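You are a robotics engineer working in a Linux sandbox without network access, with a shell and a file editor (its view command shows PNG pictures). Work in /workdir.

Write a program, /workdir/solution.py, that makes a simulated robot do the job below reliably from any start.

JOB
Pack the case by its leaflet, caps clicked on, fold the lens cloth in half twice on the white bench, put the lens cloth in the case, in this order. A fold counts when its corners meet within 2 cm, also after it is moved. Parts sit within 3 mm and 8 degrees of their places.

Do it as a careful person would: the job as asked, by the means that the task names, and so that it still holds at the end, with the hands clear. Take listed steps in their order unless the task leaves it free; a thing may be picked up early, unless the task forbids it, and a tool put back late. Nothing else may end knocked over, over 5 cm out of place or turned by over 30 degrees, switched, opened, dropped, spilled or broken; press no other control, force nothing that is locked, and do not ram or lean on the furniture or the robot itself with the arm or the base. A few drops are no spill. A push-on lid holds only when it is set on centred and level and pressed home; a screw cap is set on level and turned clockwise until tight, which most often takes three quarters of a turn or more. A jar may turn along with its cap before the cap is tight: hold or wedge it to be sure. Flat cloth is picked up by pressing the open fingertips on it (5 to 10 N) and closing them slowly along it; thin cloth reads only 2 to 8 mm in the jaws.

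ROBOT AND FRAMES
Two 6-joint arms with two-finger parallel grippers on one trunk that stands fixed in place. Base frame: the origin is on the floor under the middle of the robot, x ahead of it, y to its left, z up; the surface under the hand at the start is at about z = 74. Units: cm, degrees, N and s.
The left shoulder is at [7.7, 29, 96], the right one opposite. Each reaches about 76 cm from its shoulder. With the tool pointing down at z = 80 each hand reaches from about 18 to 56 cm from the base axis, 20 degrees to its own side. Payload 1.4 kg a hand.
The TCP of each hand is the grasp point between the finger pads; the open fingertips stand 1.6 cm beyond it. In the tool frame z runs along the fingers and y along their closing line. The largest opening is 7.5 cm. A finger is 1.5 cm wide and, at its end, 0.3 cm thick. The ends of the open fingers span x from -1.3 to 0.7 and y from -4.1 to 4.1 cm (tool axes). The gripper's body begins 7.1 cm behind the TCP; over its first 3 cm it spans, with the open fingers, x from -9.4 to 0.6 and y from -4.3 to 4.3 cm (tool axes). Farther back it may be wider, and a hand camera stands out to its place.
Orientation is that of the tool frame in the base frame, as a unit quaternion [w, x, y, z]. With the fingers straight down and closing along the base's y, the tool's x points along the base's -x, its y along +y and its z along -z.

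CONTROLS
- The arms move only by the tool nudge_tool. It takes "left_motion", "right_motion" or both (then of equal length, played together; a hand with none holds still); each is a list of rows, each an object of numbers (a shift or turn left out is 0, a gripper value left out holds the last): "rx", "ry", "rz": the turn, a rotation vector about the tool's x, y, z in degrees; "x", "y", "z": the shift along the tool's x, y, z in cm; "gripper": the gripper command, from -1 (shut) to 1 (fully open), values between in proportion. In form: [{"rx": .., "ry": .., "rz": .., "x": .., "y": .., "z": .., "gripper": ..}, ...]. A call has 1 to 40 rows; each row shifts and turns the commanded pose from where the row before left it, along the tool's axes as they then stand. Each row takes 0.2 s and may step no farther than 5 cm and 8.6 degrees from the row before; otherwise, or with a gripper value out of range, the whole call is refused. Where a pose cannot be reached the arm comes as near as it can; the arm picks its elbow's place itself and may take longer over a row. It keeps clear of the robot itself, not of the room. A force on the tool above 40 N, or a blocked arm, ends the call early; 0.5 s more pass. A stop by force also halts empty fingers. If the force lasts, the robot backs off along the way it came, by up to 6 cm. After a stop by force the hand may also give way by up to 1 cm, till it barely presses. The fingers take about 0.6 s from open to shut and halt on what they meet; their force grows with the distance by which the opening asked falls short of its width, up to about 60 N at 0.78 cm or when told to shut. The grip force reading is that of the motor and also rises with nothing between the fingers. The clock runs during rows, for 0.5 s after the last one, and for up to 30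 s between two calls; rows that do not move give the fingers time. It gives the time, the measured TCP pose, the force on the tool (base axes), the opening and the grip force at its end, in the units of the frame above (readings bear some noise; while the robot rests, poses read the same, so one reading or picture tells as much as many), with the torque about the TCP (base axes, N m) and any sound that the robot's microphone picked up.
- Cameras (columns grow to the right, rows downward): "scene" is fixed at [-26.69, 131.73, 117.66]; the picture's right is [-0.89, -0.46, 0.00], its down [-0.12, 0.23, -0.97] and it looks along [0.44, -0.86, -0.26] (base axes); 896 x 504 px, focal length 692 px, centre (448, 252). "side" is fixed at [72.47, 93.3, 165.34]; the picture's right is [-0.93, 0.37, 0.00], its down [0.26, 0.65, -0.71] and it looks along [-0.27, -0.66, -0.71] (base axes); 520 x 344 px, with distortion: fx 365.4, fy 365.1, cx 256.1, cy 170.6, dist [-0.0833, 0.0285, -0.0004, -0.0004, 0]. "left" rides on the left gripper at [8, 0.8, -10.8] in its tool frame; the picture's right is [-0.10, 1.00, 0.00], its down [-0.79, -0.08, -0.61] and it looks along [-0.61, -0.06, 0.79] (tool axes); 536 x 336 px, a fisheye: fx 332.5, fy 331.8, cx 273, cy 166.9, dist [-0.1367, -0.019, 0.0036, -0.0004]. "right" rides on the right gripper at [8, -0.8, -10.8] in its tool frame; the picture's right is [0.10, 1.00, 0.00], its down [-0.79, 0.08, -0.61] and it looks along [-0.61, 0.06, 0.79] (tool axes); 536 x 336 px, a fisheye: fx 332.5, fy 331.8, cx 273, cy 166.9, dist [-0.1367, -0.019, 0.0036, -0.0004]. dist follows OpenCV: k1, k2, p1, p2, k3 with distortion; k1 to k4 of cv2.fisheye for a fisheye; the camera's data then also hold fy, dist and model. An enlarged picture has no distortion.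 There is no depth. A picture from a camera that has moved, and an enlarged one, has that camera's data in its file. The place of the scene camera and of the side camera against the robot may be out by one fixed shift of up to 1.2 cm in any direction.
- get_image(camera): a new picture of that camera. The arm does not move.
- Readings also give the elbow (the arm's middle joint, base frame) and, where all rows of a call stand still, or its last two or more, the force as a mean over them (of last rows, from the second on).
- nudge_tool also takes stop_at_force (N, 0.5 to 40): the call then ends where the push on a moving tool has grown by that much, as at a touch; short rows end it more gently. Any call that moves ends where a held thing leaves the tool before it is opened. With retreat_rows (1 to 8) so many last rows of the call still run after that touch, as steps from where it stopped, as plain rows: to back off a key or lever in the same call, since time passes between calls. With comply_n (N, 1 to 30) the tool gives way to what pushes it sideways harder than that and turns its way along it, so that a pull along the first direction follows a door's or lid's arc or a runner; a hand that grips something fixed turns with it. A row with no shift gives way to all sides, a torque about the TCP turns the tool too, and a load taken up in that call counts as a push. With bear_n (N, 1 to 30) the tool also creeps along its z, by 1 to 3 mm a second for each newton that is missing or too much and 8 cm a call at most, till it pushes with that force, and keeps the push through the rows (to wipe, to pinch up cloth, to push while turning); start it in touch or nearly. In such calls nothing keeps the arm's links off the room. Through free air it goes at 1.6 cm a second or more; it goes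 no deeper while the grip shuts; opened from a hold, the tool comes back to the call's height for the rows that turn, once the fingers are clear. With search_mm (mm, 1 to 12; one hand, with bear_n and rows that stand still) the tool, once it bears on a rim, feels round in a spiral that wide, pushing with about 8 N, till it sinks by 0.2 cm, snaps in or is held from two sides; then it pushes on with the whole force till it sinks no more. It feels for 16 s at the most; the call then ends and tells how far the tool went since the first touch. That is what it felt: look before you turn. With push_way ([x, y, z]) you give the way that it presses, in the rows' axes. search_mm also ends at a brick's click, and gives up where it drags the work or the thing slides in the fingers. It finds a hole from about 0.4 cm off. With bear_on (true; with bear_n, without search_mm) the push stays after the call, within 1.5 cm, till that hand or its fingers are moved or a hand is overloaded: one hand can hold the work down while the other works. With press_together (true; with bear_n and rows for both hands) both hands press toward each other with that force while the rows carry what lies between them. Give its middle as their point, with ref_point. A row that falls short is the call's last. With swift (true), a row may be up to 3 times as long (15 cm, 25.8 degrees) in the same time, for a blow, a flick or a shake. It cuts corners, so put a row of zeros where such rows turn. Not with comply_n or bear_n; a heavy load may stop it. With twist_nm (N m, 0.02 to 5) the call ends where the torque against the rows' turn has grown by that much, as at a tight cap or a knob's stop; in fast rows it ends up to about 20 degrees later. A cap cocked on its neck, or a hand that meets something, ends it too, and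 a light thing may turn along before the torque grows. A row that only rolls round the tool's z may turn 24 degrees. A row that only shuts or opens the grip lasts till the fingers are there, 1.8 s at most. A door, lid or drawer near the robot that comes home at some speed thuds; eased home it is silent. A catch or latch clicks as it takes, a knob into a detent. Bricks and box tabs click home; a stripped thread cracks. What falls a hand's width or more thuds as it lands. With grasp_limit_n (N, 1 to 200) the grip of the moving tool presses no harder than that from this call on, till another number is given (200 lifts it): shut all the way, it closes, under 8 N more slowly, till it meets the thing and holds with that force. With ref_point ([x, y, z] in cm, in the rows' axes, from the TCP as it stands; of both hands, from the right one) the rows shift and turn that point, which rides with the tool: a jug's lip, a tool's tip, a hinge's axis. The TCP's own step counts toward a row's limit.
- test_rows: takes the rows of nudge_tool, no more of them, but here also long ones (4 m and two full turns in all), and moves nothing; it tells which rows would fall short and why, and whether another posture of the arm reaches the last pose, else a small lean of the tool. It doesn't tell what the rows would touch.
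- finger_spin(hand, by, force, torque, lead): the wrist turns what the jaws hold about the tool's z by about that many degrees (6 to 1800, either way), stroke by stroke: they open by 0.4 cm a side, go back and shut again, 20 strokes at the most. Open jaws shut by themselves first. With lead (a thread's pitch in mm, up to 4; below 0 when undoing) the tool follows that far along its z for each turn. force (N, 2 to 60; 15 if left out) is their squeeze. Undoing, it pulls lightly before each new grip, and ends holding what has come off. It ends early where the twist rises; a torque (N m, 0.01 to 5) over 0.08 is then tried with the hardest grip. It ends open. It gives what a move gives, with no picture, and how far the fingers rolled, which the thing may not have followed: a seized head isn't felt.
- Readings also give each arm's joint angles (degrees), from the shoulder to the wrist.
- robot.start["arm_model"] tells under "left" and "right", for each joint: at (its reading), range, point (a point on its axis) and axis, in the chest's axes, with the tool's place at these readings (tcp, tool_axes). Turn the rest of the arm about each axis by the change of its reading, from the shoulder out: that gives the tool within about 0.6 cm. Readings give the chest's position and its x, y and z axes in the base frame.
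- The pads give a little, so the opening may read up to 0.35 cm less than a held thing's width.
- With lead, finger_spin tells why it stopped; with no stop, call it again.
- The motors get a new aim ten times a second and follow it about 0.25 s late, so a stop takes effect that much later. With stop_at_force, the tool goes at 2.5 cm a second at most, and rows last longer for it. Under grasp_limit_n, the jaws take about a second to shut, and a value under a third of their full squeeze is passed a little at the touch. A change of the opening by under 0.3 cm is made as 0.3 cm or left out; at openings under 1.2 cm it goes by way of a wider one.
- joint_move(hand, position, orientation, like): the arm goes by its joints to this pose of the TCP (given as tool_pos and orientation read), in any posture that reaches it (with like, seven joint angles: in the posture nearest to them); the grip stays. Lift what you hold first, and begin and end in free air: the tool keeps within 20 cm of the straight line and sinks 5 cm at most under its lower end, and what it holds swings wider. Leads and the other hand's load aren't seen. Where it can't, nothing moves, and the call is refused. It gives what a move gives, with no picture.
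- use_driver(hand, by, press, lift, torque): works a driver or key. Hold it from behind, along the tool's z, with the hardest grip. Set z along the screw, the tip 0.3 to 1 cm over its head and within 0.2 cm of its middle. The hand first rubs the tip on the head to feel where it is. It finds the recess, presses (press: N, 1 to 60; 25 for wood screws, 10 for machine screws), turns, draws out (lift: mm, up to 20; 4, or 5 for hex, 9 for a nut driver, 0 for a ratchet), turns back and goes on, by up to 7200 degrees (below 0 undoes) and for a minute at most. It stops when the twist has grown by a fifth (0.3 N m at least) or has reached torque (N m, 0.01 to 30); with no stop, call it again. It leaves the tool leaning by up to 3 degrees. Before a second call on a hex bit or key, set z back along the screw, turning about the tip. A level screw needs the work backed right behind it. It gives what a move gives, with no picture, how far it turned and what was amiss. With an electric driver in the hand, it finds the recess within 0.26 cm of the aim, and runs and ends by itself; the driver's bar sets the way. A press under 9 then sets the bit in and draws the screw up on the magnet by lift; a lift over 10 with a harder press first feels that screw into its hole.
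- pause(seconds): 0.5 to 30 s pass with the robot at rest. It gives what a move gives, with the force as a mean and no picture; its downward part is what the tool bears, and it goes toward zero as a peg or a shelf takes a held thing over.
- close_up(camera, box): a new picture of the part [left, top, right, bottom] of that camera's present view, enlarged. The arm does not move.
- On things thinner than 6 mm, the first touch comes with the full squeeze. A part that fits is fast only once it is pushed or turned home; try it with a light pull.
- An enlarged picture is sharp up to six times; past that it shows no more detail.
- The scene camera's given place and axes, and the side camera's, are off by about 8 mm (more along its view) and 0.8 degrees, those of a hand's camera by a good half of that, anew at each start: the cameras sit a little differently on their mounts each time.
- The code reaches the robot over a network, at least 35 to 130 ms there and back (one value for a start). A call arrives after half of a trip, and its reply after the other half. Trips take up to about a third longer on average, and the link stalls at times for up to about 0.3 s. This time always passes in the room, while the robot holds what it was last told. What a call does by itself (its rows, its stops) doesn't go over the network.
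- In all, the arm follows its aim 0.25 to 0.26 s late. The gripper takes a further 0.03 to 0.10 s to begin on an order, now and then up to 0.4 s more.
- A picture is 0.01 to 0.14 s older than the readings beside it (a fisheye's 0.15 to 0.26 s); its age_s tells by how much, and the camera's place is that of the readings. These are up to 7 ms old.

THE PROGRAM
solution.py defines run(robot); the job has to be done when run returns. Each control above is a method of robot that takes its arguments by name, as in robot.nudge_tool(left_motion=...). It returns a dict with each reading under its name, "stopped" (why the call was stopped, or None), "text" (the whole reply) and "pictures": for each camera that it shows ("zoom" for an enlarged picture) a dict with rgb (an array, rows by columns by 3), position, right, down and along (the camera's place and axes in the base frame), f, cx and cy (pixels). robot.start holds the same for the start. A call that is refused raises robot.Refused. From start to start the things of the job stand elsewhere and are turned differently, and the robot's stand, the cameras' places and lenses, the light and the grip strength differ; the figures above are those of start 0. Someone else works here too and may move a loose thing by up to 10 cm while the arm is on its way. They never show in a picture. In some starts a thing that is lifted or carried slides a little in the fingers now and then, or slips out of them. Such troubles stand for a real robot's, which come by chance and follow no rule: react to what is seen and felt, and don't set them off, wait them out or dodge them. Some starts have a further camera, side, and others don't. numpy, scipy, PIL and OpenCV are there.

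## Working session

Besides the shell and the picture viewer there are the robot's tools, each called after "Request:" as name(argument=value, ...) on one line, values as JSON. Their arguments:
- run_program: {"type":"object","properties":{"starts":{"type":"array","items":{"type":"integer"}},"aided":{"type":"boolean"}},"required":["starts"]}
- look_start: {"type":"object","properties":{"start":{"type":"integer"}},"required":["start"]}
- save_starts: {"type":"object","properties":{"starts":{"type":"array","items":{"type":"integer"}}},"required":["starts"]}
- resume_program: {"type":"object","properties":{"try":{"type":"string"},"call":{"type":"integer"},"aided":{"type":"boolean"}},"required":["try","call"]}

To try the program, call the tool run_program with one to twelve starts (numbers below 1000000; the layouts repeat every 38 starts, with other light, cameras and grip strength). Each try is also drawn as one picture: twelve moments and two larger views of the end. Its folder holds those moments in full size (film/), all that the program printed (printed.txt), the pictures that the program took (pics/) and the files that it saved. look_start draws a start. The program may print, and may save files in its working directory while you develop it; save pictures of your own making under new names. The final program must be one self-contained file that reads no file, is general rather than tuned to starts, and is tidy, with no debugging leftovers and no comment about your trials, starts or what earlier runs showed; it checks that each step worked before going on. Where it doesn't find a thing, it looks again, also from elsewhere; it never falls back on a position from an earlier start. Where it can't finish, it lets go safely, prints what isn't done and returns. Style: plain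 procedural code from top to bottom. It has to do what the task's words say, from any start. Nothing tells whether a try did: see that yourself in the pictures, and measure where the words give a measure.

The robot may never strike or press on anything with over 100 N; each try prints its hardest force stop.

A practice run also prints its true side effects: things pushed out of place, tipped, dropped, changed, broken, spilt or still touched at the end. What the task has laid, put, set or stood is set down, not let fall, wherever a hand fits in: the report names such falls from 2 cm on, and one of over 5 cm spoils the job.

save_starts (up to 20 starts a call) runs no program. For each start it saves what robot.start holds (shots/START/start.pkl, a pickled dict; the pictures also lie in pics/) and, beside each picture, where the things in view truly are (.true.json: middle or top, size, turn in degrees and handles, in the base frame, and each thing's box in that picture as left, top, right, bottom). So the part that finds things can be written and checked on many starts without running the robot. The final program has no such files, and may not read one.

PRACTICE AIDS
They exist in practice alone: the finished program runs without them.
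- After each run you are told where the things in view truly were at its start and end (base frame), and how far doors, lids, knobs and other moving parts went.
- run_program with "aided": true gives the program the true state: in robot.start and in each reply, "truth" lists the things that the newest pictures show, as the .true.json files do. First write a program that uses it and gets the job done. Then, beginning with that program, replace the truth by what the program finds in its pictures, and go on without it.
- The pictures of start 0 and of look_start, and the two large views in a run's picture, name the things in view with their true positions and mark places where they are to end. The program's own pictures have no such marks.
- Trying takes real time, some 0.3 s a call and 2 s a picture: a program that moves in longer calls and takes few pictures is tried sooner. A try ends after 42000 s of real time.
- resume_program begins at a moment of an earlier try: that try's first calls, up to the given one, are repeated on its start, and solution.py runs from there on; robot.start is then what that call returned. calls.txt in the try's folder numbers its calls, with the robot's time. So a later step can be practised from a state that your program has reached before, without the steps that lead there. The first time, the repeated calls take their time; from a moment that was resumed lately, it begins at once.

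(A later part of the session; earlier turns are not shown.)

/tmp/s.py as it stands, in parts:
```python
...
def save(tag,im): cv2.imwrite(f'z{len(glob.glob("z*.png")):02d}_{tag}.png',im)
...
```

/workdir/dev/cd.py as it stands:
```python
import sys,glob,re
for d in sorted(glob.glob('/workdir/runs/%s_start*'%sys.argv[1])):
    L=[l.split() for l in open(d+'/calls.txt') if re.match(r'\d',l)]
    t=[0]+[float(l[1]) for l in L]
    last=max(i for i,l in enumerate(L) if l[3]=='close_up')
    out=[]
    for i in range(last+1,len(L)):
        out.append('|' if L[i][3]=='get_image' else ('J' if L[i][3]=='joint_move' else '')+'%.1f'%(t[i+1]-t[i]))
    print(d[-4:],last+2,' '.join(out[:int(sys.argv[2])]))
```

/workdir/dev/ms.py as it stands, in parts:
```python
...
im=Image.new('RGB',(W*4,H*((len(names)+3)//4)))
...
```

Request:
run_program(starts=[4638,4643,4644,4650,4653,4656,4659,4661,4662,4665,4667,4671])

```text
start 4638: the program ran to its end; ended at 957 s after 649 calls; force stops 0; side effects: none; picture: runs/135_start4638/film.png
truly, at the start (base frame, cm): polish tin middle [32.6, -22.6, 75.6], turned 166.0 degrees; eye loupe middle [41.4, -40.7, 75.8], turned 97.0 degrees; lens brush middle [21.5, -10.8, 77.8], turned -116.0 degrees; dust blower middle [25.6, -33.8, 78.6], turned 62.0 degrees; swab tube middle [23.6, 0.8, 77.5], turned -37.0 degrees; lens cleaner middle [33.2, -13.3, 78.1], turned -110.0 degrees; cleaner cap middle [32.9, 4.2, 75.3], turned -62.0 degrees; swab cap middle [28.1, -8.2, 74.7], turned 176.0 degrees; polish cap middle [24.5, -19.0, 74.6], turned 15.0 degrees; lens cloth middle [42.8, 28.2, 74.0], its own corners [[23.9, 36.8, 74.1], [33.8, 10.5, 74.1], [60.5, 19.9, 74.1], [50.7, 46.2, 74.1]], 100% lying open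; white bench top [54.0, 3.5, 74.0], turned -90.0 degrees; case top [48.0, -20.9, 74.5], turned -90.0 degrees; blue case middle [48.0, -14.5, 75.2], turned -90.0 degrees; leaflet middle [74.6, -13.3, 87.3], turned -86.0 degrees
truly, at the end (base frame, cm): polish tin middle [41.8, -1.9, 76.1], turned -175.0 degrees; eye loupe middle [41.8, -8.1, 76.3], turned 156.0 degrees; lens brush middle [48.0, -1.9, 78.3], turned -6.0 degrees; dust blower middle [48.0, -8.1, 79.1], turned 162.0 degrees; swab tube middle [54.3, -2.0, 77.9], turned -117.0 degrees; lens cleaner middle [54.3, -8.2, 78.6], turned -118.0 degrees; cleaner cap middle [54.3, -8.2, 82.0], turned -92.0 degrees; swab cap middle [54.3, -2.0, 81.2], turned -134.0 degrees; polish cap middle [41.8, -1.9, 77.5], turned 55.0 degrees; lens cloth middle [47.3, -20.4, 75.1], its own corners [[39.2, -26.2, 74.7], [39.5, -25.5, 75.7], [40.4, -26.0, 75.9], [39.9, -25.7, 74.6]], 26% lying open; white bench top [54.0, 3.5, 74.0], turned -90.0 degrees; case top [48.0, -20.9, 74.5], turned -90.0 degrees

start 4643: the program ran to its end; ended at 834 s after 606 calls; force stops 0; side effects: none; picture: runs/135_start4643/film.png
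truly, at the start (base frame, cm): polish tin middle [43.4, -37.6, 75.6], turned 42.0 degrees; eye loupe middle [34.4, -46.5, 75.8], turned 152.0 degrees; lens brush middle [44.0, -51.9, 77.8], turned -9.0 degrees; dust blower middle [35.2, -36.9, 78.6], turned -162.0 degrees; swab tube middle [35.6, -5.1, 77.5], turned -11.0 degrees; lens cleaner middle [41.9, -13.5, 78.1], turned -81.0 degrees; cleaner cap middle [32.6, -11.4, 75.3], turned 15.0 degrees; swab cap middle [36.3, -22.3, 74.7], turned -86.0 degrees; polish cap middle [42.9, -28.5, 74.6], turned -90.0 degrees; lens cloth middle [51.3, 12.5, 74.0], its own corners [[39.1, 29.1, 74.1], [34.8, 1.3, 74.1], [62.7, -3.5, 74.1], [67.0, 24.3, 74.1]], 100% lying open; white bench top [64.0, -11.5, 74.0], turned -90.0 degrees; case top [58.0, -35.9, 74.5], turned -90.0 degrees; blue case middle [58.0, -29.5, 75.2], turned -90.0 degrees
truly, at the end (base frame, cm): polish tin middle [51.9, -16.8, 76.1], turned 103.0 degrees; eye loupe middle [51.8, -23.0, 76.3], turned -138.0 degrees; lens brush middle [58.0, -16.9, 78.3], turned 30.0 degrees; dust blower middle [58.0, -23.0, 79.1], turned -142.0 degrees; swab tube middle [64.3, -16.9, 77.9], turned -45.0 degrees; lens cleaner middle [64.2, -23.1, 78.6], turned -103.0 degrees; cleaner cap middle [64.2, -23.1, 82.0], turned -45.0 degrees; swab cap middle [64.3, -16.9, 81.2], turned -126.0 degrees; polish cap middle [51.9, -16.8, 77.5], turned -91.0 degrees; lens cloth middle [57.6, -36.0, 75.0], its own corners [[50.9, -42.6, 74.7], [50.9, -42.5, 75.3], [51.4, -42.9, 75.8], [51.2, -42.4, 74.6]], 27% lying open; white bench top [64.0, -11.5, 74.0], turned -90.0 degrees; case top [58.0, -35.9, 74.5], turned -90.0 degrees; spot lens middle [42.5, 71.5, 74.5], turned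 -90.0 degrees; lamp hood middle [52.5, 68.0, 76.8], turned -90.0 degrees

start 4644: the program ran to its end; ended at 960 s after 656 calls; force stops 0; side effects: none; picture: runs/135_start4644/film.png
truly, at the start (base frame, cm): polish tin middle [41.1, -10.8, 75.6], turned -3.0 degrees; eye loupe middle [34.8, -17.7, 75.8], turned 104.0 degrees; lens brush middle [42.3, -1.6, 77.8], turned 65.0 degrees; dust blower middle [47.3, -39.2, 78.6], turned 63.0 degrees; swab tube middle [33.3, -25.3, 77.5], turned -130.0 degrees; lens cleaner middle [42.4, -24.7, 78.1], turned -38.0 degrees; cleaner cap middle [41.7, 9.1, 75.3], turned -91.0 degrees; swab cap middle [32.6, 3.0, 74.7], turned 162.0 degrees; polish cap middle [43.9, -18.2, 74.6], turned 85.0 degrees; lens cloth middle [54.9, 33.3, 74.0], its own corners [[37.9, 45.0, 74.1], [43.1, 17.3, 74.1], [71.0, 22.0, 74.1], [65.9, 49.7, 74.1]], 100% lying open; white bench top [64.0, 8.5, 74.0], turned -90.0 degrees; case top [58.0, -15.9, 74.5], turned -90.0 degrees; blue case middle [58.0, -9.5, 75.2], turned -90.0 degrees
truly, at the end (base frame, cm): polish tin middle [51.9, 3.2, 76.1], turned 17.0 degrees; eye loupe middle [51.8, -3.0, 76.3], turned 135.0 degrees; lens brush middle [58.0, 3.1, 78.3], turned 75.0 degrees; dust blower middle [58.0, -3.1, 79.1], turned 102.0 degrees; swab tube middle [64.2, 3.1, 77.9], turned -78.0 degrees; lens cleaner middle [64.3, -3.1, 78.6], turned -19.0 degrees; cleaner cap middle [64.3, -3.1, 82.0], turned -120.0 degrees; swab cap middle [64.2, 3.1, 81.2], turned -148.0 degrees; polish cap middle [51.9, 3.2, 77.5], turned 114.0 degrees; lens cloth middle [57.7, -15.9, 75.0], its own corners [[50.6, -22.2, 74.7], [49.7, -21.5, 75.4], [50.6, -21.8,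 75.1], [51.0, -21.6, 74.6]], 26% lying open; white bench top [64.0, 8.5, 74.0], turned -90.0 degrees; case top [58.0, -15.9, 74.5], turned -90.0 degrees

start 4650: the program ran to its end; ended at 1031 s after 733 calls; force stops 0; side effects: none; picture: runs/135_start4650/film.png
truly, at the start (base frame, cm): polish tin middle [41.4, -38.1, 75.6], turned -83.0 degrees; eye loupe middle [48.7, -14.3, 75.8], turned -99.0 degrees; lens brush middle [47.9, -7.1, 77.8], turned -152.0 degrees; dust blower middle [57.4, -45.2, 78.6], turned 39.0 degrees; swab tube middle [49.5, -30.1, 77.5], turned 164.0 degrees; lens cleaner middle [42.0, -27.0, 78.1], turned -85.0 degrees; cleaner cap middle [38.3, 5.8, 75.3], turned 114.0 degrees; swab cap middle [45.7, 2.6, 74.7], turned -108.0 degrees; polish cap middle [39.2, -13.2, 74.6], turned -110.0 degrees; lens cloth middle [58.0, 28.8, 74.0], its own corners [[45.1, 44.9, 74.1], [41.9, 17.0, 74.1], [70.0, 13.3, 74.1], [73.3, 41.2, 74.1]], 100% lying open; white bench top [69.0, 3.5, 74.0], turned -90.0 degrees; case top [63.0, -20.9, 74.5], turned -90.0 degrees; blue case middle [63.0, -14.5, 75.2], turned -90.0 degrees
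truly, at the end (base frame, cm): polish tin middle [56.8, -1.8, 76.1], turned -28.0 degrees; eye loupe middle [56.9, -8.0, 76.3], turned -79.0 degrees; lens brush middle [63.1, -1.9, 78.3], turned -173.0 degrees; dust blower middle [63.0, -8.1, 79.1], turned 77.0 degrees; swab tube middle [69.3, -1.9, 77.9], turned -177.0 degrees; lens cleaner middle [69.2, -8.1, 78.6], turned -88.0 degrees; cleaner cap middle [69.2, -8.1, 82.0], turned 84.0 degrees; swab cap middle [69.3, -1.9, 81.2], turned -128.0 degrees; polish cap middle [56.8, -1.8, 77.5], turned -111.0 degrees; lens cloth middle [63.3, -20.8, 75.1], its own corners [[57.3, -28.3, 74.7], [56.4, -27.5, 75.4], [57.5, -28.0, 75.7], [58.3, -27.8, 74.6]], 26% lying open; white bench top [69.0, 3.5, 74.0], turned -90.0 degrees; case top [63.0, -20.9, 74.5], turned -90.0 degrees

start 4653: the program ran to its end; ended at 1016 s after 762 calls; force stops 0; side effects: none; picture: runs/135_start4653/film.png
truly, at the start (base frame, cm): polish tin middle [37.8, -42.3, 75.6], turned 170.0 degrees; eye loupe middle [52.1, -38.0, 75.8], turned 61.0 degrees; lens brush middle [33.4, -20.7, 77.8], turned -178.0 degrees; dust blower middle [26.5, -35.7, 78.6], turned -104.0 degrees; swab tube middle [35.1, -14.1, 77.5], turned -96.0 degrees; lens cleaner middle [31.0, -0.3, 78.1], turned -169.0 degrees; cleaner cap middle [26.5, 12.0, 75.3], turned -49.0 degrees; swab cap middle [30.2, -7.4, 74.7], turned -78.0 degrees; polish cap middle [22.6, -23.3, 74.6], turned 27.0 degrees; lens cloth middle [46.8, 22.6, 74.0], its own corners [[31.0, 35.9, 74.1], [33.4, 7.9, 74.1], [61.7, 9.8, 74.1], [59.3, 37.8, 74.1]], 100% lying open; white bench top [54.0, 3.5, 74.0], turned -90.0 degrees; case top [48.0, -20.9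, 74.5], turned -90.0 degrees; blue case middle [48.0, -14.5, 75.2], turned -90.0 degrees; leaflet middle [71.1, -16.2, 87.3], turned -87.0 degrees
truly, at the end (base frame, cm): polish tin middle [41.8, -1.9, 76.1], turned -132.0 degrees; eye loupe middle [41.8, -8.0, 76.3], turned 112.0 degrees; lens brush middle [48.1, -1.8, 78.3], turned -169.0 degrees; dust blower middle [48.0, -8.1, 79.1], turned -4.0 degrees; swab tube middle [54.3, -1.9, 77.9], turned -117.0 degrees; lens cleaner middle [54.3, -8.1, 78.6], turned 161.0 degrees; cleaner cap middle [54.3, -8.1, 82.0], turned -99.0 degrees; swab cap middle [54.3, -1.9, 81.2], turned -107.0 degrees; polish cap middle [41.8, -1.9, 77.5], turned -15.0 degrees; lens cloth middle [48.0, -20.2, 75.0], its own corners [[40.1, -26.7, 74.7], [39.8, -24.3, 75.5], [41.0, -25.1, 75.4], [40.6, -26.2, 74.6]], 26% lying open; white bench top [54.0, 3.5, 74.0], turned -90.0 degrees; case top [48.0, -20.9, 74.5], turned -90.0 degrees

start 4656: the program ran to its end; ended at 878 s after 626 calls; force stops 0; side effects: none; picture: runs/135_start4656/film.png
truly, at the start (base frame, cm): polish tin middle [48.5, -44.5, 75.6], turned -157.0 degrees; eye loupe middle [29.4, -19.4, 75.8], turned -100.0 degrees; lens brush middle [37.5, -23.1, 77.8], turned -100.0 degrees; dust blower middle [34.7, -49.8, 78.6], turned 31.0 degrees; swab tube middle [38.4, -15.5, 77.5], turned 24.0 degrees; lens cleaner middle [31.7, 11.8, 78.1], turned -66.0 degrees; cleaner cap middle [33.9, -9.4, 75.3], turned 130.0 degrees; swab cap middle [28.3, -13.3, 74.7], turned -19.0 degrees; polish cap middle [31.8, -37.2, 74.6], turned -16.0 degrees; lens cloth middle [51.4, 20.1, 74.0], its own corners [[36.2, 34.1, 74.1], [37.4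, 5.9, 74.1], [65.7, 6.7, 74.1], [64.6, 34.8, 74.1]], 100% lying open; white bench top [59.0, -1.5, 74.0], turned -90.0 degrees; case top [53.0, -25.9, 74.5], turned -90.0 degrees; blue case middle [53.0, -19.5, 75.2], turned -90.0 degrees
truly, at the end (base frame, cm): polish tin middle [46.8, -6.8, 76.1], turned -89.0 degrees; eye loupe middle [46.8, -13.0, 76.3], turned -82.0 degrees; lens brush middle [53.0, -6.9, 78.3], turned -80.0 degrees; dust blower middle [53.1, -13.1, 79.1], turned 91.0 degrees; swab tube middle [59.2, -6.9, 77.9], turned 14.0 degrees; lens cleaner middle [59.3, -13.1, 78.6], turned -106.0 degrees; cleaner cap middle [59.3, -13.1, 82.0], turned 110.0 degrees; swab cap middle [59.2, -6.9, 81.2], turned -80.0 degrees; polish cap middle [46.8, -6.8, 77.5], turned 43.0 degrees; lens cloth middle [53.7, -25.9, 75.1], its own corners [[46.6, -32.4, 74.7], [46.3, -32.2, 75.6], [47.8, -32.8, 75.6], [47.1, -31.6, 74.6]], 25% lying open; white bench top [59.0, -1.5, 74.0], turned -90.0 degrees; case top [53.0, -25.9, 74.5], turned -90.0 degrees; lamp hood middle [47.5, 78.0, 76.8], turned -90.0 degrees

start 4659: the program ran to its end; ended at 882 s after 653 calls; force stops 0; side effects: none; picture: runs/135_start4659/film.png
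truly, at the start (base frame, cm): polish tin middle [35.1, -39.2, 75.6], turned 99.0 degrees; eye loupe middle [44.4, -17.0, 75.8], turned 0.0 degrees; lens brush middle [43.0, -9.6, 77.8], turned -24.0 degrees; dust blower middle [37.4, -20.7, 78.6], turned -95.0 degrees; swab tube middle [32.8, -27.6, 77.5], turned -59.0 degrees; lens cleaner middle [43.8, -31.3, 78.1], turned 73.0 degrees; cleaner cap middle [41.1, 3.3, 75.3], turned -56.0 degrees; swab cap middle [33.9, 7.1, 74.7], turned -25.0 degrees; polish cap middle [33.4, -12.1, 74.6], turned 20.0 degrees; lens cloth middle [51.1, 27.5, 74.0], its own corners [[40.8, 45.5, 74.1], [33.4, 18.4, 74.1], [60.6, 10.4, 74.1], [68.1, 37.5, 74.1]], 100% lying open; white bench top [64.0, 3.5, 74.0], turned -90.0 degrees; case top [58.0, -20.9, 74.5], turned -90.0 degrees; blue case middle [58.0, -14.5, 75.2], turned -90.0 degrees
truly, at the end (base frame, cm): polish tin middle [51.9, -1.9, 76.1], turned 173.0 degrees; eye loupe middle [51.9, -8.1, 76.3], turned 29.0 degrees; lens brush middle [58.1, -1.9, 78.3], turned -34.0 degrees; dust blower middle [58.0, -8.0, 79.1], turned -94.0 degrees; swab tube middle [64.3, -1.9, 77.9], turned -111.0 degrees; lens cleaner middle [64.3, -8.1, 78.6], turned 71.0 degrees; cleaner cap middle [64.3, -8.1, 82.0], turned -77.0 degrees; swab cap middle [64.3, -1.9, 81.2], turned -64.0 degrees; polish cap middle [51.9, -1.9, 77.5], turned 20.0 degrees; lens cloth middle [58.0, -20.2, 75.1], its own corners [[50.4, -25.9, 74.7], [50.1, -24.6, 75.6], [50.6, -25.1, 75.8], [50.7, -25.8, 74.6]], 25% lying open; white bench top [64.0, 3.5, 74.0], turned -90.0 degrees; case top [58.0, -20.9, 74.5], turned -90.0 degrees

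start 4661: the program ran to its end; ended at 1609 s after 1352 calls; force stops 0; side effects: none; picture: runs/135_start4661/film.png
truly, at the start (base frame, cm): polish tin middle [48.0, -30.8, 75.6], turned 22.0 degrees; eye loupe middle [39.2, -31.5, 75.8], turned -87.0 degrees; lens brush middle [48.4, -6.1, 77.8], turned 24.0 degrees; dust blower middle [45.5, -22.9, 78.6], turned -13.0 degrees; swab tube middle [39.3, 3.7, 77.5], turned -109.0 degrees; lens cleaner middle [55.1, 5.4, 78.1], turned -93.0 degrees; cleaner cap middle [47.1, 1.5, 75.3], turned -70.0 degrees; swab cap middle [42.7, -4.8, 74.7], turned 127.0 degrees; polish cap middle [43.7, -14.3, 74.6], turned -85.0 degrees; lens cloth middle [56.1, 26.9, 74.0], its own corners [[38.1, 37.0, 74.1], [45.8, 9.9, 74.1], [73.2, 17.2, 74.1], [65.5, 44.2, 74.1]], 100% lying open; white bench top [69.0, 3.5, 74.0], turned -90.0 degrees; case top [63.0, -20.9, 74.5], turned -90.0 degrees; blue case middle [63.0, -14.5, 75.2], turned -90.0 degrees
truly, at the end (base frame, cm): polish tin middle [56.9, -1.9, 76.1], turned 63.0 degrees; eye loupe middle [56.9, -8.2, 76.3], turned -48.0 degrees; lens brush middle [63.1, -2.1, 78.3], turned 11.0 degrees; dust blower middle [63.1, -8.3, 79.1], turned -6.0 degrees; swab tube middle [69.2, -2.1, 77.9], turned -79.0 degrees; lens cleaner middle [69.2, -8.3, 78.6], turned -84.0 degrees; cleaner cap middle [69.2, -8.3, 82.0], turned -87.0 degrees; swab cap middle [69.2, -2.1, 81.2], turned 137.0 degrees; polish cap middle [56.9, -1.9, 77.5], turned -76.0 degrees; lens cloth middle [62.3, -21.0, 75.0], its own corners [[55.4, -27.3, 74.7], [54.8, -26.6, 75.7], [55.7, -27.3, 76.0], [55.9, -26.8, 74.6]], 26% lying open; white bench top [69.0, 3.5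, 74.0], turned -90.0 degrees; case top [63.0, -21.1, 74.5], turned -90.0 degrees

start 4662: the program ran to its end; ended at 817 s after 609 calls; force stops 0; side effects: none; picture: runs/135_start4662/film.png
truly, at the start (base frame, cm): polish tin middle [24.5, -43.8, 75.6], turned -166.0 degrees; eye loupe middle [31.7, -46.7, 75.8], turned -68.0 degrees; lens brush middle [36.9, -8.7, 77.8], turned 71.0 degrees; dust blower middle [27.4, -25.4, 78.6], turned -96.0 degrees; swab tube middle [21.1, -27.7, 77.5], turned 174.0 degrees; lens cleaner middle [30.7, -11.7, 78.1], turned -71.0 degrees; cleaner cap middle [26.6, -4.8, 75.3], turned -125.0 degrees; swab cap middle [34.0, -21.5, 74.7], turned 68.0 degrees; polish cap middle [30.3, -33.4, 74.6], turned 87.0 degrees; lens cloth middle [45.2, 15.0, 74.0], its own corners [[28.1, 26.5, 74.1], [33.5, -1.1, 74.1], [61.4, 3.9, 74.1], [56.0, 31.5, 74.1]], 100% lying open; white bench top [54.0, -11.5, 74.0], turned -90.0 degrees; case top [48.0, -35.9, 74.5], turned -90.0 degrees; blue case middle [48.0, -29.5, 75.2], turned -90.0 degrees
truly, at the end (base frame, cm): polish tin middle [41.9, -16.8, 76.1], turned -26.0 degrees; eye loupe middle [41.9, -23.1, 76.3], turned -29.0 degrees; lens brush middle [48.1, -16.9, 78.3], turned 59.0 degrees; dust blower middle [48.0, -23.0, 79.1], turned -89.0 degrees; swab tube middle [54.2, -16.9, 77.9], turned -37.0 degrees; lens cleaner middle [54.3, -23.1, 78.6], turned -101.0 degrees; cleaner cap middle [54.3, -23.1, 82.0], turned 175.0 degrees; swab cap middle [54.2, -16.9, 81.2], turned 67.0 degrees; polish cap middle [41.9, -16.8, 77.5], turned 146.0 degrees; lens cloth middle [47.5, -36.3, 75.0], its own corners [[40.4, -42.7, 74.7], [40.2,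 -42.2, 75.4], [40.7, -42.4, 75.8], [40.7, -42.5, 74.6]], 26% lying open; white bench top [54.0, -11.5, 74.0], turned -90.0 degrees; case top [48.0, -35.9, 74.5], turned -90.0 degrees; lamp hood middle [42.5, 68.0, 76.8], turned -90.0 degrees; spot lens middle [32.5, 71.5, 74.5], turned -90.0 degrees; blue case middle [48.0, -29.5, 75.2], turned -90.0 degrees; lamp hood middle [52.5, 68.0, 76.8], turned -90.0 degrees

start 4665: the program ran to its end; ended at 961 s after 648 calls; force stops 0; side effects: none; picture: runs/135_start4665/film.png
truly, at the start (base frame, cm): polish tin middle [25.9, -26.0, 75.6], turned 179.0 degrees; eye loupe middle [32.0, -10.4, 75.8], turned 112.0 degrees; lens brush middle [24.5, -18.6, 77.8], turned 26.0 degrees; dust blower middle [32.3, -31.4, 78.6], turned 1.0 degrees; swab tube middle [32.1, -19.3, 77.5], turned 110.0 degrees; lens cleaner middle [32.8, 7.2, 78.1], turned -161.0 degrees; cleaner cap middle [24.3, 6.0, 75.3], turned -158.0 degrees; swab cap middle [30.3, 0.8, 74.7], turned -142.0 degrees; polish cap middle [24.1, -11.2, 74.6], turned 35.0 degrees; lens cloth middle [44.4, 26.0, 74.0], its own corners [[31.5, 42.1, 74.1], [28.4, 14.1, 74.1], [56.5, 10.5, 74.1], [59.6, 38.5, 74.1]], 100% lying open; white bench top [54.0, 8.5, 74.0], turned -90.0 degrees; case top [48.0, -15.9, 74.5], turned -90.0 degrees; blue case middle [48.0, -9.5, 75.2], turned -90.0 degrees; leaflet middle [72.2, -1.8, 87.3], turned -88.0 degrees
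truly, at the end (base frame, cm): polish tin middle [41.9, 3.0, 76.1], turned 139.0 degrees; eye loupe middle [41.8, -3.1, 76.3], turned 112.0 degrees; lens brush middle [48.1, 3.2, 78.3], turned 85.0 degrees; dust blower middle [48.0, -3.1, 79.1], turned 61.0 degrees; swab tube middle [54.2, 3.1, 77.9], turned 153.0 degrees; lens cleaner middle [54.3, -3.1, 78.6], turned 179.0 degrees; cleaner cap middle [54.3, -3.1, 82.0], turned 152.0 degrees; swab cap middle [54.2, 3.1, 81.2], turned -122.0 degrees; polish cap middle [41.9, 3.0, 77.5], turned 85.0 degrees; lens cloth middle [47.4, -15.3, 75.1], its own corners [[39.1, -20.7, 74.7], [39.3, -19.7, 75.7], [40.1, -20.5, 75.9], [40.2, -20.7, 74.6]], 25% lying open; white bench top [54.0, 8.5, 74.0], turned -90.0 degrees; case top [48.0, -15.9, 74.5], turned -90.0 degrees; red thumb nut middle [47.0, -76.0, 74.7], turned -90.0 degrees

start 4667: the program ran to its end; ended at 927 s after 699 calls; force stops 0; side effects: none; picture: runs/135_start4667/film.png
truly, at the start (base frame, cm): polish tin middle [51.3, -58.2, 75.6], turned 174.0 degrees; eye loupe middle [38.6, -42.1, 75.8], turned 130.0 degrees; lens brush middle [39.8, -29.0, 77.8], turned 91.0 degrees; dust blower middle [46.3, -45.0, 78.6], turned 27.0 degrees; swab tube middle [38.0, -14.0, 77.5], turned -73.0 degrees; lens cleaner middle [47.5, -13.6, 78.1], turned 67.0 degrees; cleaner cap middle [39.0, -5.4, 75.3], turned 16.0 degrees; swab cap middle [46.6, -23.0, 74.7], turned 4.0 degrees; polish cap middle [37.8, -34.8, 74.6], turned -165.0 degrees; lens cloth middle [61.0, 10.7, 74.0], its own corners [[45.4, 24.2, 74.1], [47.4, -3.8, 74.1], [75.7, -2.4, 74.1], [73.8, 25.7, 74.1]], 100% lying open; white bench top [69.0, -11.5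, 74.0], turned -90.0 degrees; case top [63.0, -35.9, 74.5], turned -90.0 degrees; blue case middle [63.0, -29.5, 75.2], turned -90.0 degrees
truly, at the end (base frame, cm): polish tin middle [56.9, -16.9, 76.1], turned -107.0 degrees; eye loupe middle [56.9, -23.0, 76.3], turned -170.0 degrees; lens brush middle [63.1, -16.9, 78.3], turned 101.0 degrees; dust blower middle [63.0, -23.1, 79.1], turned 57.0 degrees; swab tube middle [69.3, -16.9, 77.9], turned -113.0 degrees; lens cleaner middle [69.3, -23.1, 78.6], turned 56.0 degrees; cleaner cap middle [69.3, -23.1, 82.0], turned -25.0 degrees; swab cap middle [69.3, -16.9, 81.2], turned 3.0 degrees; polish cap middle [56.9, -16.9, 77.5], turned -115.0 degrees; lens cloth middle [62.4, -36.1, 75.1], its own corners [[55.6, -42.3, 74.7], [54.7, -41.7, 75.5], [55.0, -42.0, 75.7], [56.0, -42.1, 74.6]], 26% lying open; white bench top [69.0, -11.5, 74.0], turned -90.0 degrees; case top [63.0, -35.9, 74.5], turned -90.0 degrees; spot lens middle [47.5, 71.5, 74.5], turned -90.0 degrees; lamp hood middle [57.5, 68.0, 76.8], turned -90.0 degrees

start 4671: the program ran to its end; ended at 942 s after 652 calls; force stops 0; side effects: none; picture: runs/135_start4671/film.png
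truly, at the start (base frame, cm): polish tin middle [42.4, -46.5, 75.6], turned -84.0 degrees; eye loupe middle [34.4, -21.3, 75.8], turned -54.0 degrees; lens brush middle [31.7, 1.8, 77.8], turned -61.0 degrees; dust blower middle [31.6, -42.0, 78.6], turned 90.0 degrees; swab tube middle [38.7, -5.6, 77.5], turned -95.0 degrees; lens cleaner middle [35.1, -28.4, 78.1], turned 59.0 degrees; cleaner cap middle [28.1, -3.3, 75.3], turned -80.0 degrees; swab cap middle [30.6, -13.3, 74.7], turned 41.0 degrees; polish cap middle [27.3, -26.2, 74.6], turned -177.0 degrees; lens cloth middle [53.5, 21.8, 74.0], its own corners [[36.6, 33.7, 74.1], [41.5, 6.0, 74.1], [69.5, 10.3, 74.1], [64.7, 38.0, 74.1]], 100% lying open; white bench top [59.0, -1.5, 74.0], turned -90.0 degrees; case top [53.0, -25.9, 74.5], turned -90.0 degrees; blue case middle [53.0, -19.5, 75.2], turned -90.0 degrees
truly, at the end (base frame, cm): polish tin middle [46.9, -6.8, 76.1], turned 15.0 degrees; eye loupe middle [46.8, -13.0, 76.3], turned -25.0 degrees; lens brush middle [53.0, -7.0, 78.3], turned -92.0 degrees; dust blower middle [53.1, -13.0, 79.1], turned 149.0 degrees; swab tube middle [59.3, -6.9, 77.9], turned -125.0 degrees; lens cleaner middle [59.2, -13.1, 78.6], turned 78.0 degrees; cleaner cap middle [59.2, -13.1, 82.0], turned -120.0 degrees; swab cap middle [59.3, -6.9, 81.2], turned -10.0 degrees; polish cap middle [46.9, -6.8, 77.5], turned 143.0 degrees; lens cloth middle [52.7, -26.1, 75.0], its own corners [[45.3, -32.3, 74.6], [45.0, -31.5, 75.5], [45.7, -31.9, 75.6], [45.9, -32.3, 74.6]], 26% lying open; white bench top [59.0, -1.5, 74.0], turned -90.0 degrees; case top [53.0, -25.9, 74.5], turned -90.0 degrees; lamp hood middle [47.5, 78.0, 76.8], turned -90.0 degrees
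```

```bash
cd /workdir/dev; cat > c135.txt <<'E'
4638 [[39.2, -26.2, 74.7], [39.5, -25.5, 75.7], [40.4, -26.0, 75.9], [39.9, -25.7, 74.6]]
4643 [[50.9, -42.6, 74.7], [50.9, -42.5, 75.3], [51.4, -42.9, 75.8], [51.2, -42.4, 74.6]]
4644 [[50.6, -22.2, 74.7], [49.7, -21.5, 75.4], [50.6, -21.8, 75.1], [51.0, -21.6, 74.6]]
4650 [[57.3, -28.3, 74.7], [56.4, -27.5, 75.4], [57.5, -28.0, 75.7], [58.3, -27.8, 74.6]]
4653 [[40.1, -26.7, 74.7], [39.8, -24.3, 75.5], [41.0, -25.1, 75.4], [40.6, -26.2, 74.6]]
4656 [[46.6, -32.4, 74.7], [46.3, -32.2, 75.6], [47.8, -32.8, 75.6], [47.1, -31.6, 74.6]]
4659 [[50.4, -25.9, 74.7], [50.1, -24.6, 75.6], [50.6, -25.1, 75.8], [50.7, -25.8, 74.6]]
4661 [[55.4, -27.3, 74.7], [54.8, -26.6, 75.7], [55.7, -27.3, 76.0], [55.9, -26.8, 74.6]]
4662 [[40.4, -42.7, 74.7], [40.2, -42.2, 75.4], [40.7, -42.4, 75.8], [40.7, -42.5, 74.6]]
4665 [[39.1, -20.7, 74.7], [39.3, -19.7, 75.7], [40.1, -20.5, 75.9], [40.2, -20.7, 74.6]]
4667 [[55.6, -42.3, 74.7], [54.7, -41.7, 75.5], [55.0, -42.0, 75.7], [56.0, -42.1, 74.6]]
4671 [[45.3, -32.3, 74.6], [45.0, -31.5, 75.5], [45.7, -31.9, 75.6], [45.9, -32.3, 74.6]]
E
cat gp.py; python3 gp.py < c135.txt; cat ../runs/135_*/printed.txt
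```

```text
import sys,re,numpy as np
for l in sys.stdin:
    n=np.array(re.findall(r'-?\d+\.?\d*',l),float)
    if len(n)<13: continue
    c=n[1:13].reshape(4,3);D=c[:,None]-c;d=np.linalg.norm(D,axis=-1);e=np.linalg.norm(D[...,:2],axis=-1)
    print(int(n[0]),'L%d'%(n[0]%38),'max %.2f xy %.2f | adjacent %.2f xy %.2f | from mean %.2f'%(d.max(),e.max(),max(d[i,i-1] for i in range(4)),max(e[i,i-1] for i in range(4)),np.linalg.norm(c-c.mean(0),axis=1).max()))
4638 L2 max 1.71 xy 1.22 | adjacent 1.42 xy 1.03 | from mean 0.95
4643 L7 max 1.32 xy 0.64 | adjacent 1.32 xy 0.64 | from mean 0.82
4644 L8 max 1.53 xy 1.30 | adjacent 1.34 xy 1.14 | from mean 0.94
4650 L14 max 2.08 xy 1.92 | adjacent 1.39 xy 1.21 | from mean 1.10
4653 L17 max 2.55 xy 2.42 | adjacent 2.55 xy 2.42 | from mean 1.47
4656 L20 max 1.71 xy 1.62 | adjacent 1.71 xy 1.62 | from mean 1.12
4659 L23 max 1.67 xy 1.34 | adjacent 1.61 xy 1.33 | from mean 0.93
4661 L25 max 1.57 xy 1.14 | adjacent 1.50 xy 1.14 | from mean 0.89
4662 L26 max 1.20 xy 0.58 | adjacent 1.20 xy 0.54 | from mean 0.71
4665 L29 max 1.74 xy 1.35 | adjacent 1.43 xy 1.13 | from mean 0.93
4667 L31 max 1.63 xy 1.36 | adjacent 1.49 xy 1.08 | from mean 0.86
4671 L35 max 1.50 xy 1.20 | adjacent 1.24 xy 0.85 | from mean 0.81
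```

View /workdir/runs/135_start4661/film.png

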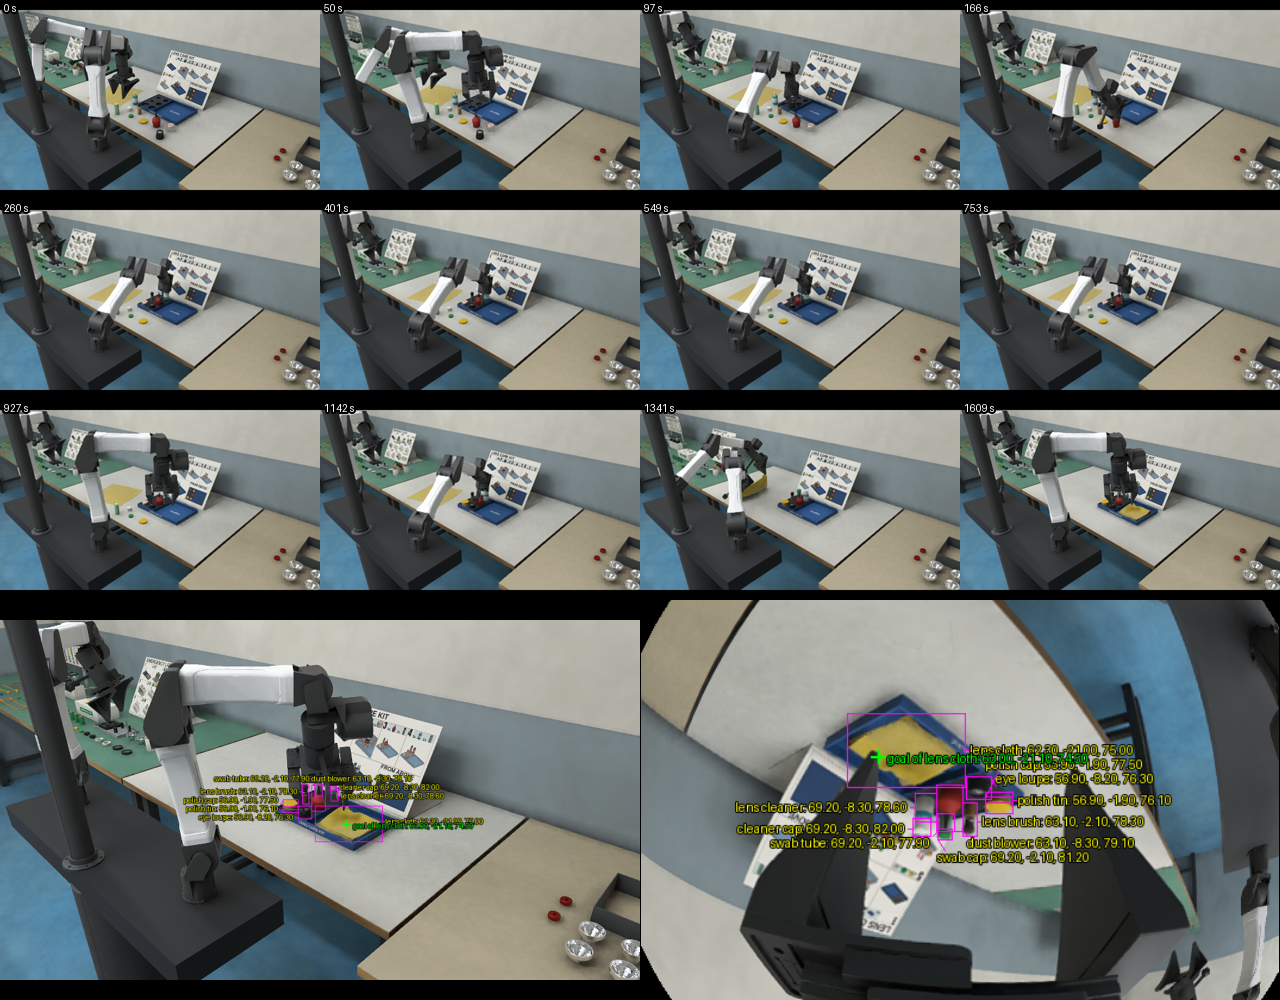

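```bash
cd /workdir; cmp solution.py dev/final_v8.py && cmp solution.py runs/135_start4653/solution.py && echo same; ls runs/135_start4653/film; python3 dev/cd.py 135 150 | grep "^4653"; ls runs/135_start4653/pics/*.png | sed 's/.*\///' | sort -n | tail -36 | tr '\n' ' '; cat dev/ms.py; grep -n "note(\|open(\|print(\|truth\|pickle" solution.py; head -30 solution.py
```

```text
same
00_0s.png
01_39s.png
02_88s.png
03_125s.png
04_182s.png
05_252s.png
06_312s.png
07_431s.png
08_601s.png
09_754s.png
10_882s.png
11_1016s.png
4653 573 7.3 4.0 | 3.6 | 3.5 0.8 3.1 J0.8 2.2 J0.8 1.2 3.1 | 3.1 | 13.4 6.8 | 1.0 7.5 | 1.0 1.3 0.8 0.8 1.7 2.0 1.7 1.7 1.9 15.8 1.4 2.0 1.3 1.2 1.4 1.4 1.0 1.2 3.3 5.3 1.6 1.7 1.6 1.6 1.7 1.8 1.9 5.5 6.8 2.6 | 2.3 | 4.3 6.9 | 1.0 4.1 | 1.2 1.2 0.8 0.8 1.1 1.4 1.2 0.9 0.7 1.2 1.5 3.3 1.4 1.4 1.4 1.4 1.4 1.6 | | 2.4 J0.8 J0.8 1.8 1.2 2.6 | | 1.2 | | 1.3 | | 1.0 | | 1.1 0.8 0.8 1.0 0.8 0.8 1.2 1.0 1.4 1.2 1.2 1.4 1.4 1.2 1.2 0.8 1.2 1.4 3.6 2.2 1.8 0.8 0.8 3.4 1.4 1.4 0.9 3.4 1.2 1.4 7.7 6.2 | 7.9 | 3.9 | 1.5 0.8 1.2 1.4 4.0 J1.3 J1.3 1.8 1.4 1.4 1.4 3.1 3.2 3.0 3.0
604_right.png 605_zoom.png 606_left.png 607_zoom.png 615_right.png 616_zoom.png 617_left.png 618_zoom.png 621_left.png 624_left.png 633_left.png 635_left.png 639_right.png 642_left.png 675_left.png 677_left.png 680_right.png 683_left.png 703_left.png 704_right.png 711_left.png 712_right.png 714_left.png 715_right.png 717_left.png 718_right.png 720_left.png 721_right.png 755_left.png 757_left.png 760_left.png 783_left.png 785_left.png 788_right.png 814_right.png 816_right.png import sys
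from PIL import Image, ImageDraw
d='/workdir/runs/'+sys.argv[1]+'/pics/'
import glob
names=[glob.glob(d+'%03d_*.png'%int(n))[0] for n in sys.argv[2:]]
W,H=430,290
im=Image.new('RGB',(W*4,H*((len(names)+3)//4)))
for i,n in enumerate(names):
    a=Image.open(n).convert('RGB');a.thumbnail((W,H));ImageDraw.Draw(a).text((3,3),n.split('/')[-1],fill=(255,255,0));im.paste(a,(i%4*W,i//4*H))
im.save('/workdir/v/a.png')
2259:        print('Not done: %s, as %s.' % (', '.join(to_do) or 'parking the hand', trouble))
"""Packs the lens care kit by its leaflet, folds the lens cloth twice and lays it in the case.

Lengths are in cm and angles in degrees. Poses are 4 x 4 matrices in the base frame.
"""
import contextlib
import functools

import cv2
import numpy as np
from scipy.spatial import ConvexHull
from scipy.spatial.transform import Rotation

BENCH = 74.0
SIDE, OTHER = {'left': 1.0, 'right': -1.0}, {'left': 'right', 'right': 'left'}
LIMITS = np.array([[-148, 173], [-88, 118], [2, 175], [-88, 88], [2, 178], [-118, 118]], float)
UPPER_ARM, FOREARM, ELBOW_BEND = 26.4, np.hypot(24.5, 6.0), np.arctan2(24.5, 6.0)
FULL_OPEN = 7.5

# Colours are relative to the white of the bench.
COLOUR = {
    'blue': (.23, .39, .63), 'foam': (.3, .3, .33), 'black': (.27, .27, .28), 'glass': (.53, .53, .56),
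    'silver': (1.08, 1.08, 1.09), 'pink': (1.11, .96, .95), 'tan': (.7, .53, .36), 'bristle': (.33, .3, .28),
    'red': (.8, .25, .23), 'mint': (.7, .88, .75), 'white': (1.15, 1.15, 1.14), 'teal': (.34, .72, .82),
    'green': (.32, .66, .41), 'yellow': (1.02, .84, .2), 'cloth': (1.05, .92, .48)}

# Outline of each round part from its foot up: (height, radius, colour of the band that ends here).
PROFILE = {
    'loupe': [(0, 2.1, ''), (1.42, 2.1, 'black'), (1.42, 1.78, 'black'), (3.59, 1.78, 'black'), (3.59, 1.28, 'black'),
              (3.2, 1.28, 'black'), (3.2, 0, 'glass')],
    'tin': [(0, 2.21, ''), (.09, 2.3, 'silver'), (2.37, 2.3, 'silver'), (2.37, 2.04, 'silver'), (3.03, 2.04, 'silver'),
```

View /workdir/runs/135_start4653/film.png

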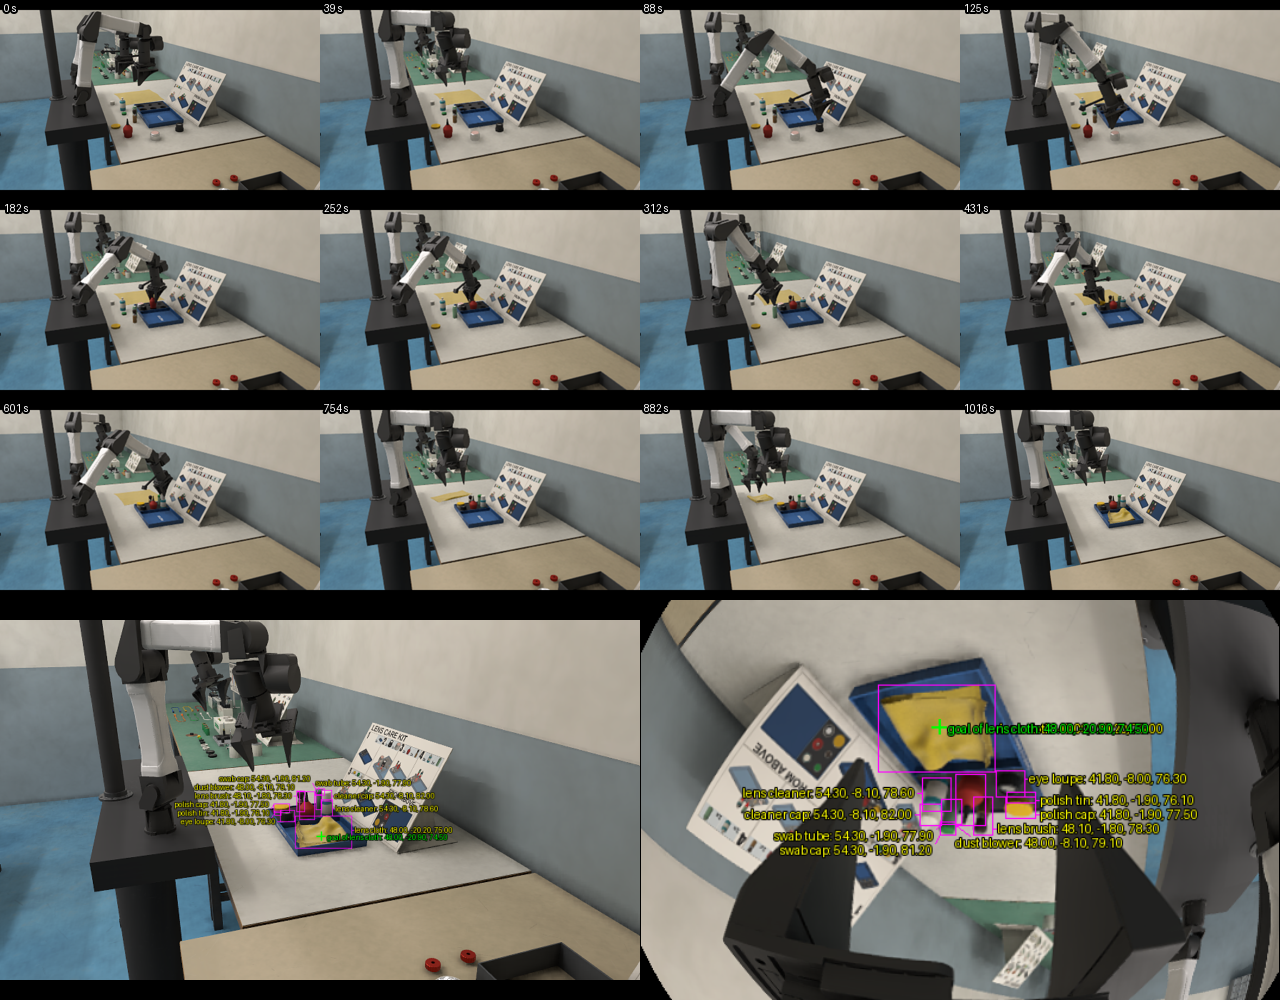

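```bash
cd /workdir; python3 - <<'E'
import glob
from PIL import Image, ImageDraw
D=sorted(glob.glob('runs/135_start*'));im=Image.new('RGB',(1720,290*3))
for i,d in enumerate(D):
    f=max(glob.glob(d+'/pics/*.png'),key=lambda f:int(f.split('/')[-1].split('_')[0]))
    a=Image.open(f).convert('RGB');a.thumbnail((430,290));ImageDraw.Draw(a).text((3,3),d[-4:],fill=(255,255,0));im.paste(a,(i%4*430,i//4*290))
im.save('v/ends135.png')
E
python3 dev/ms.py 135_start4653 635 639 642 675 677 680 683 703 704 720 721 755; grep -n "#" solution.py | grep -i "start [0-9]\|trial\|earlier\|tried\|layout\|run "
```

```text
(no output)
```

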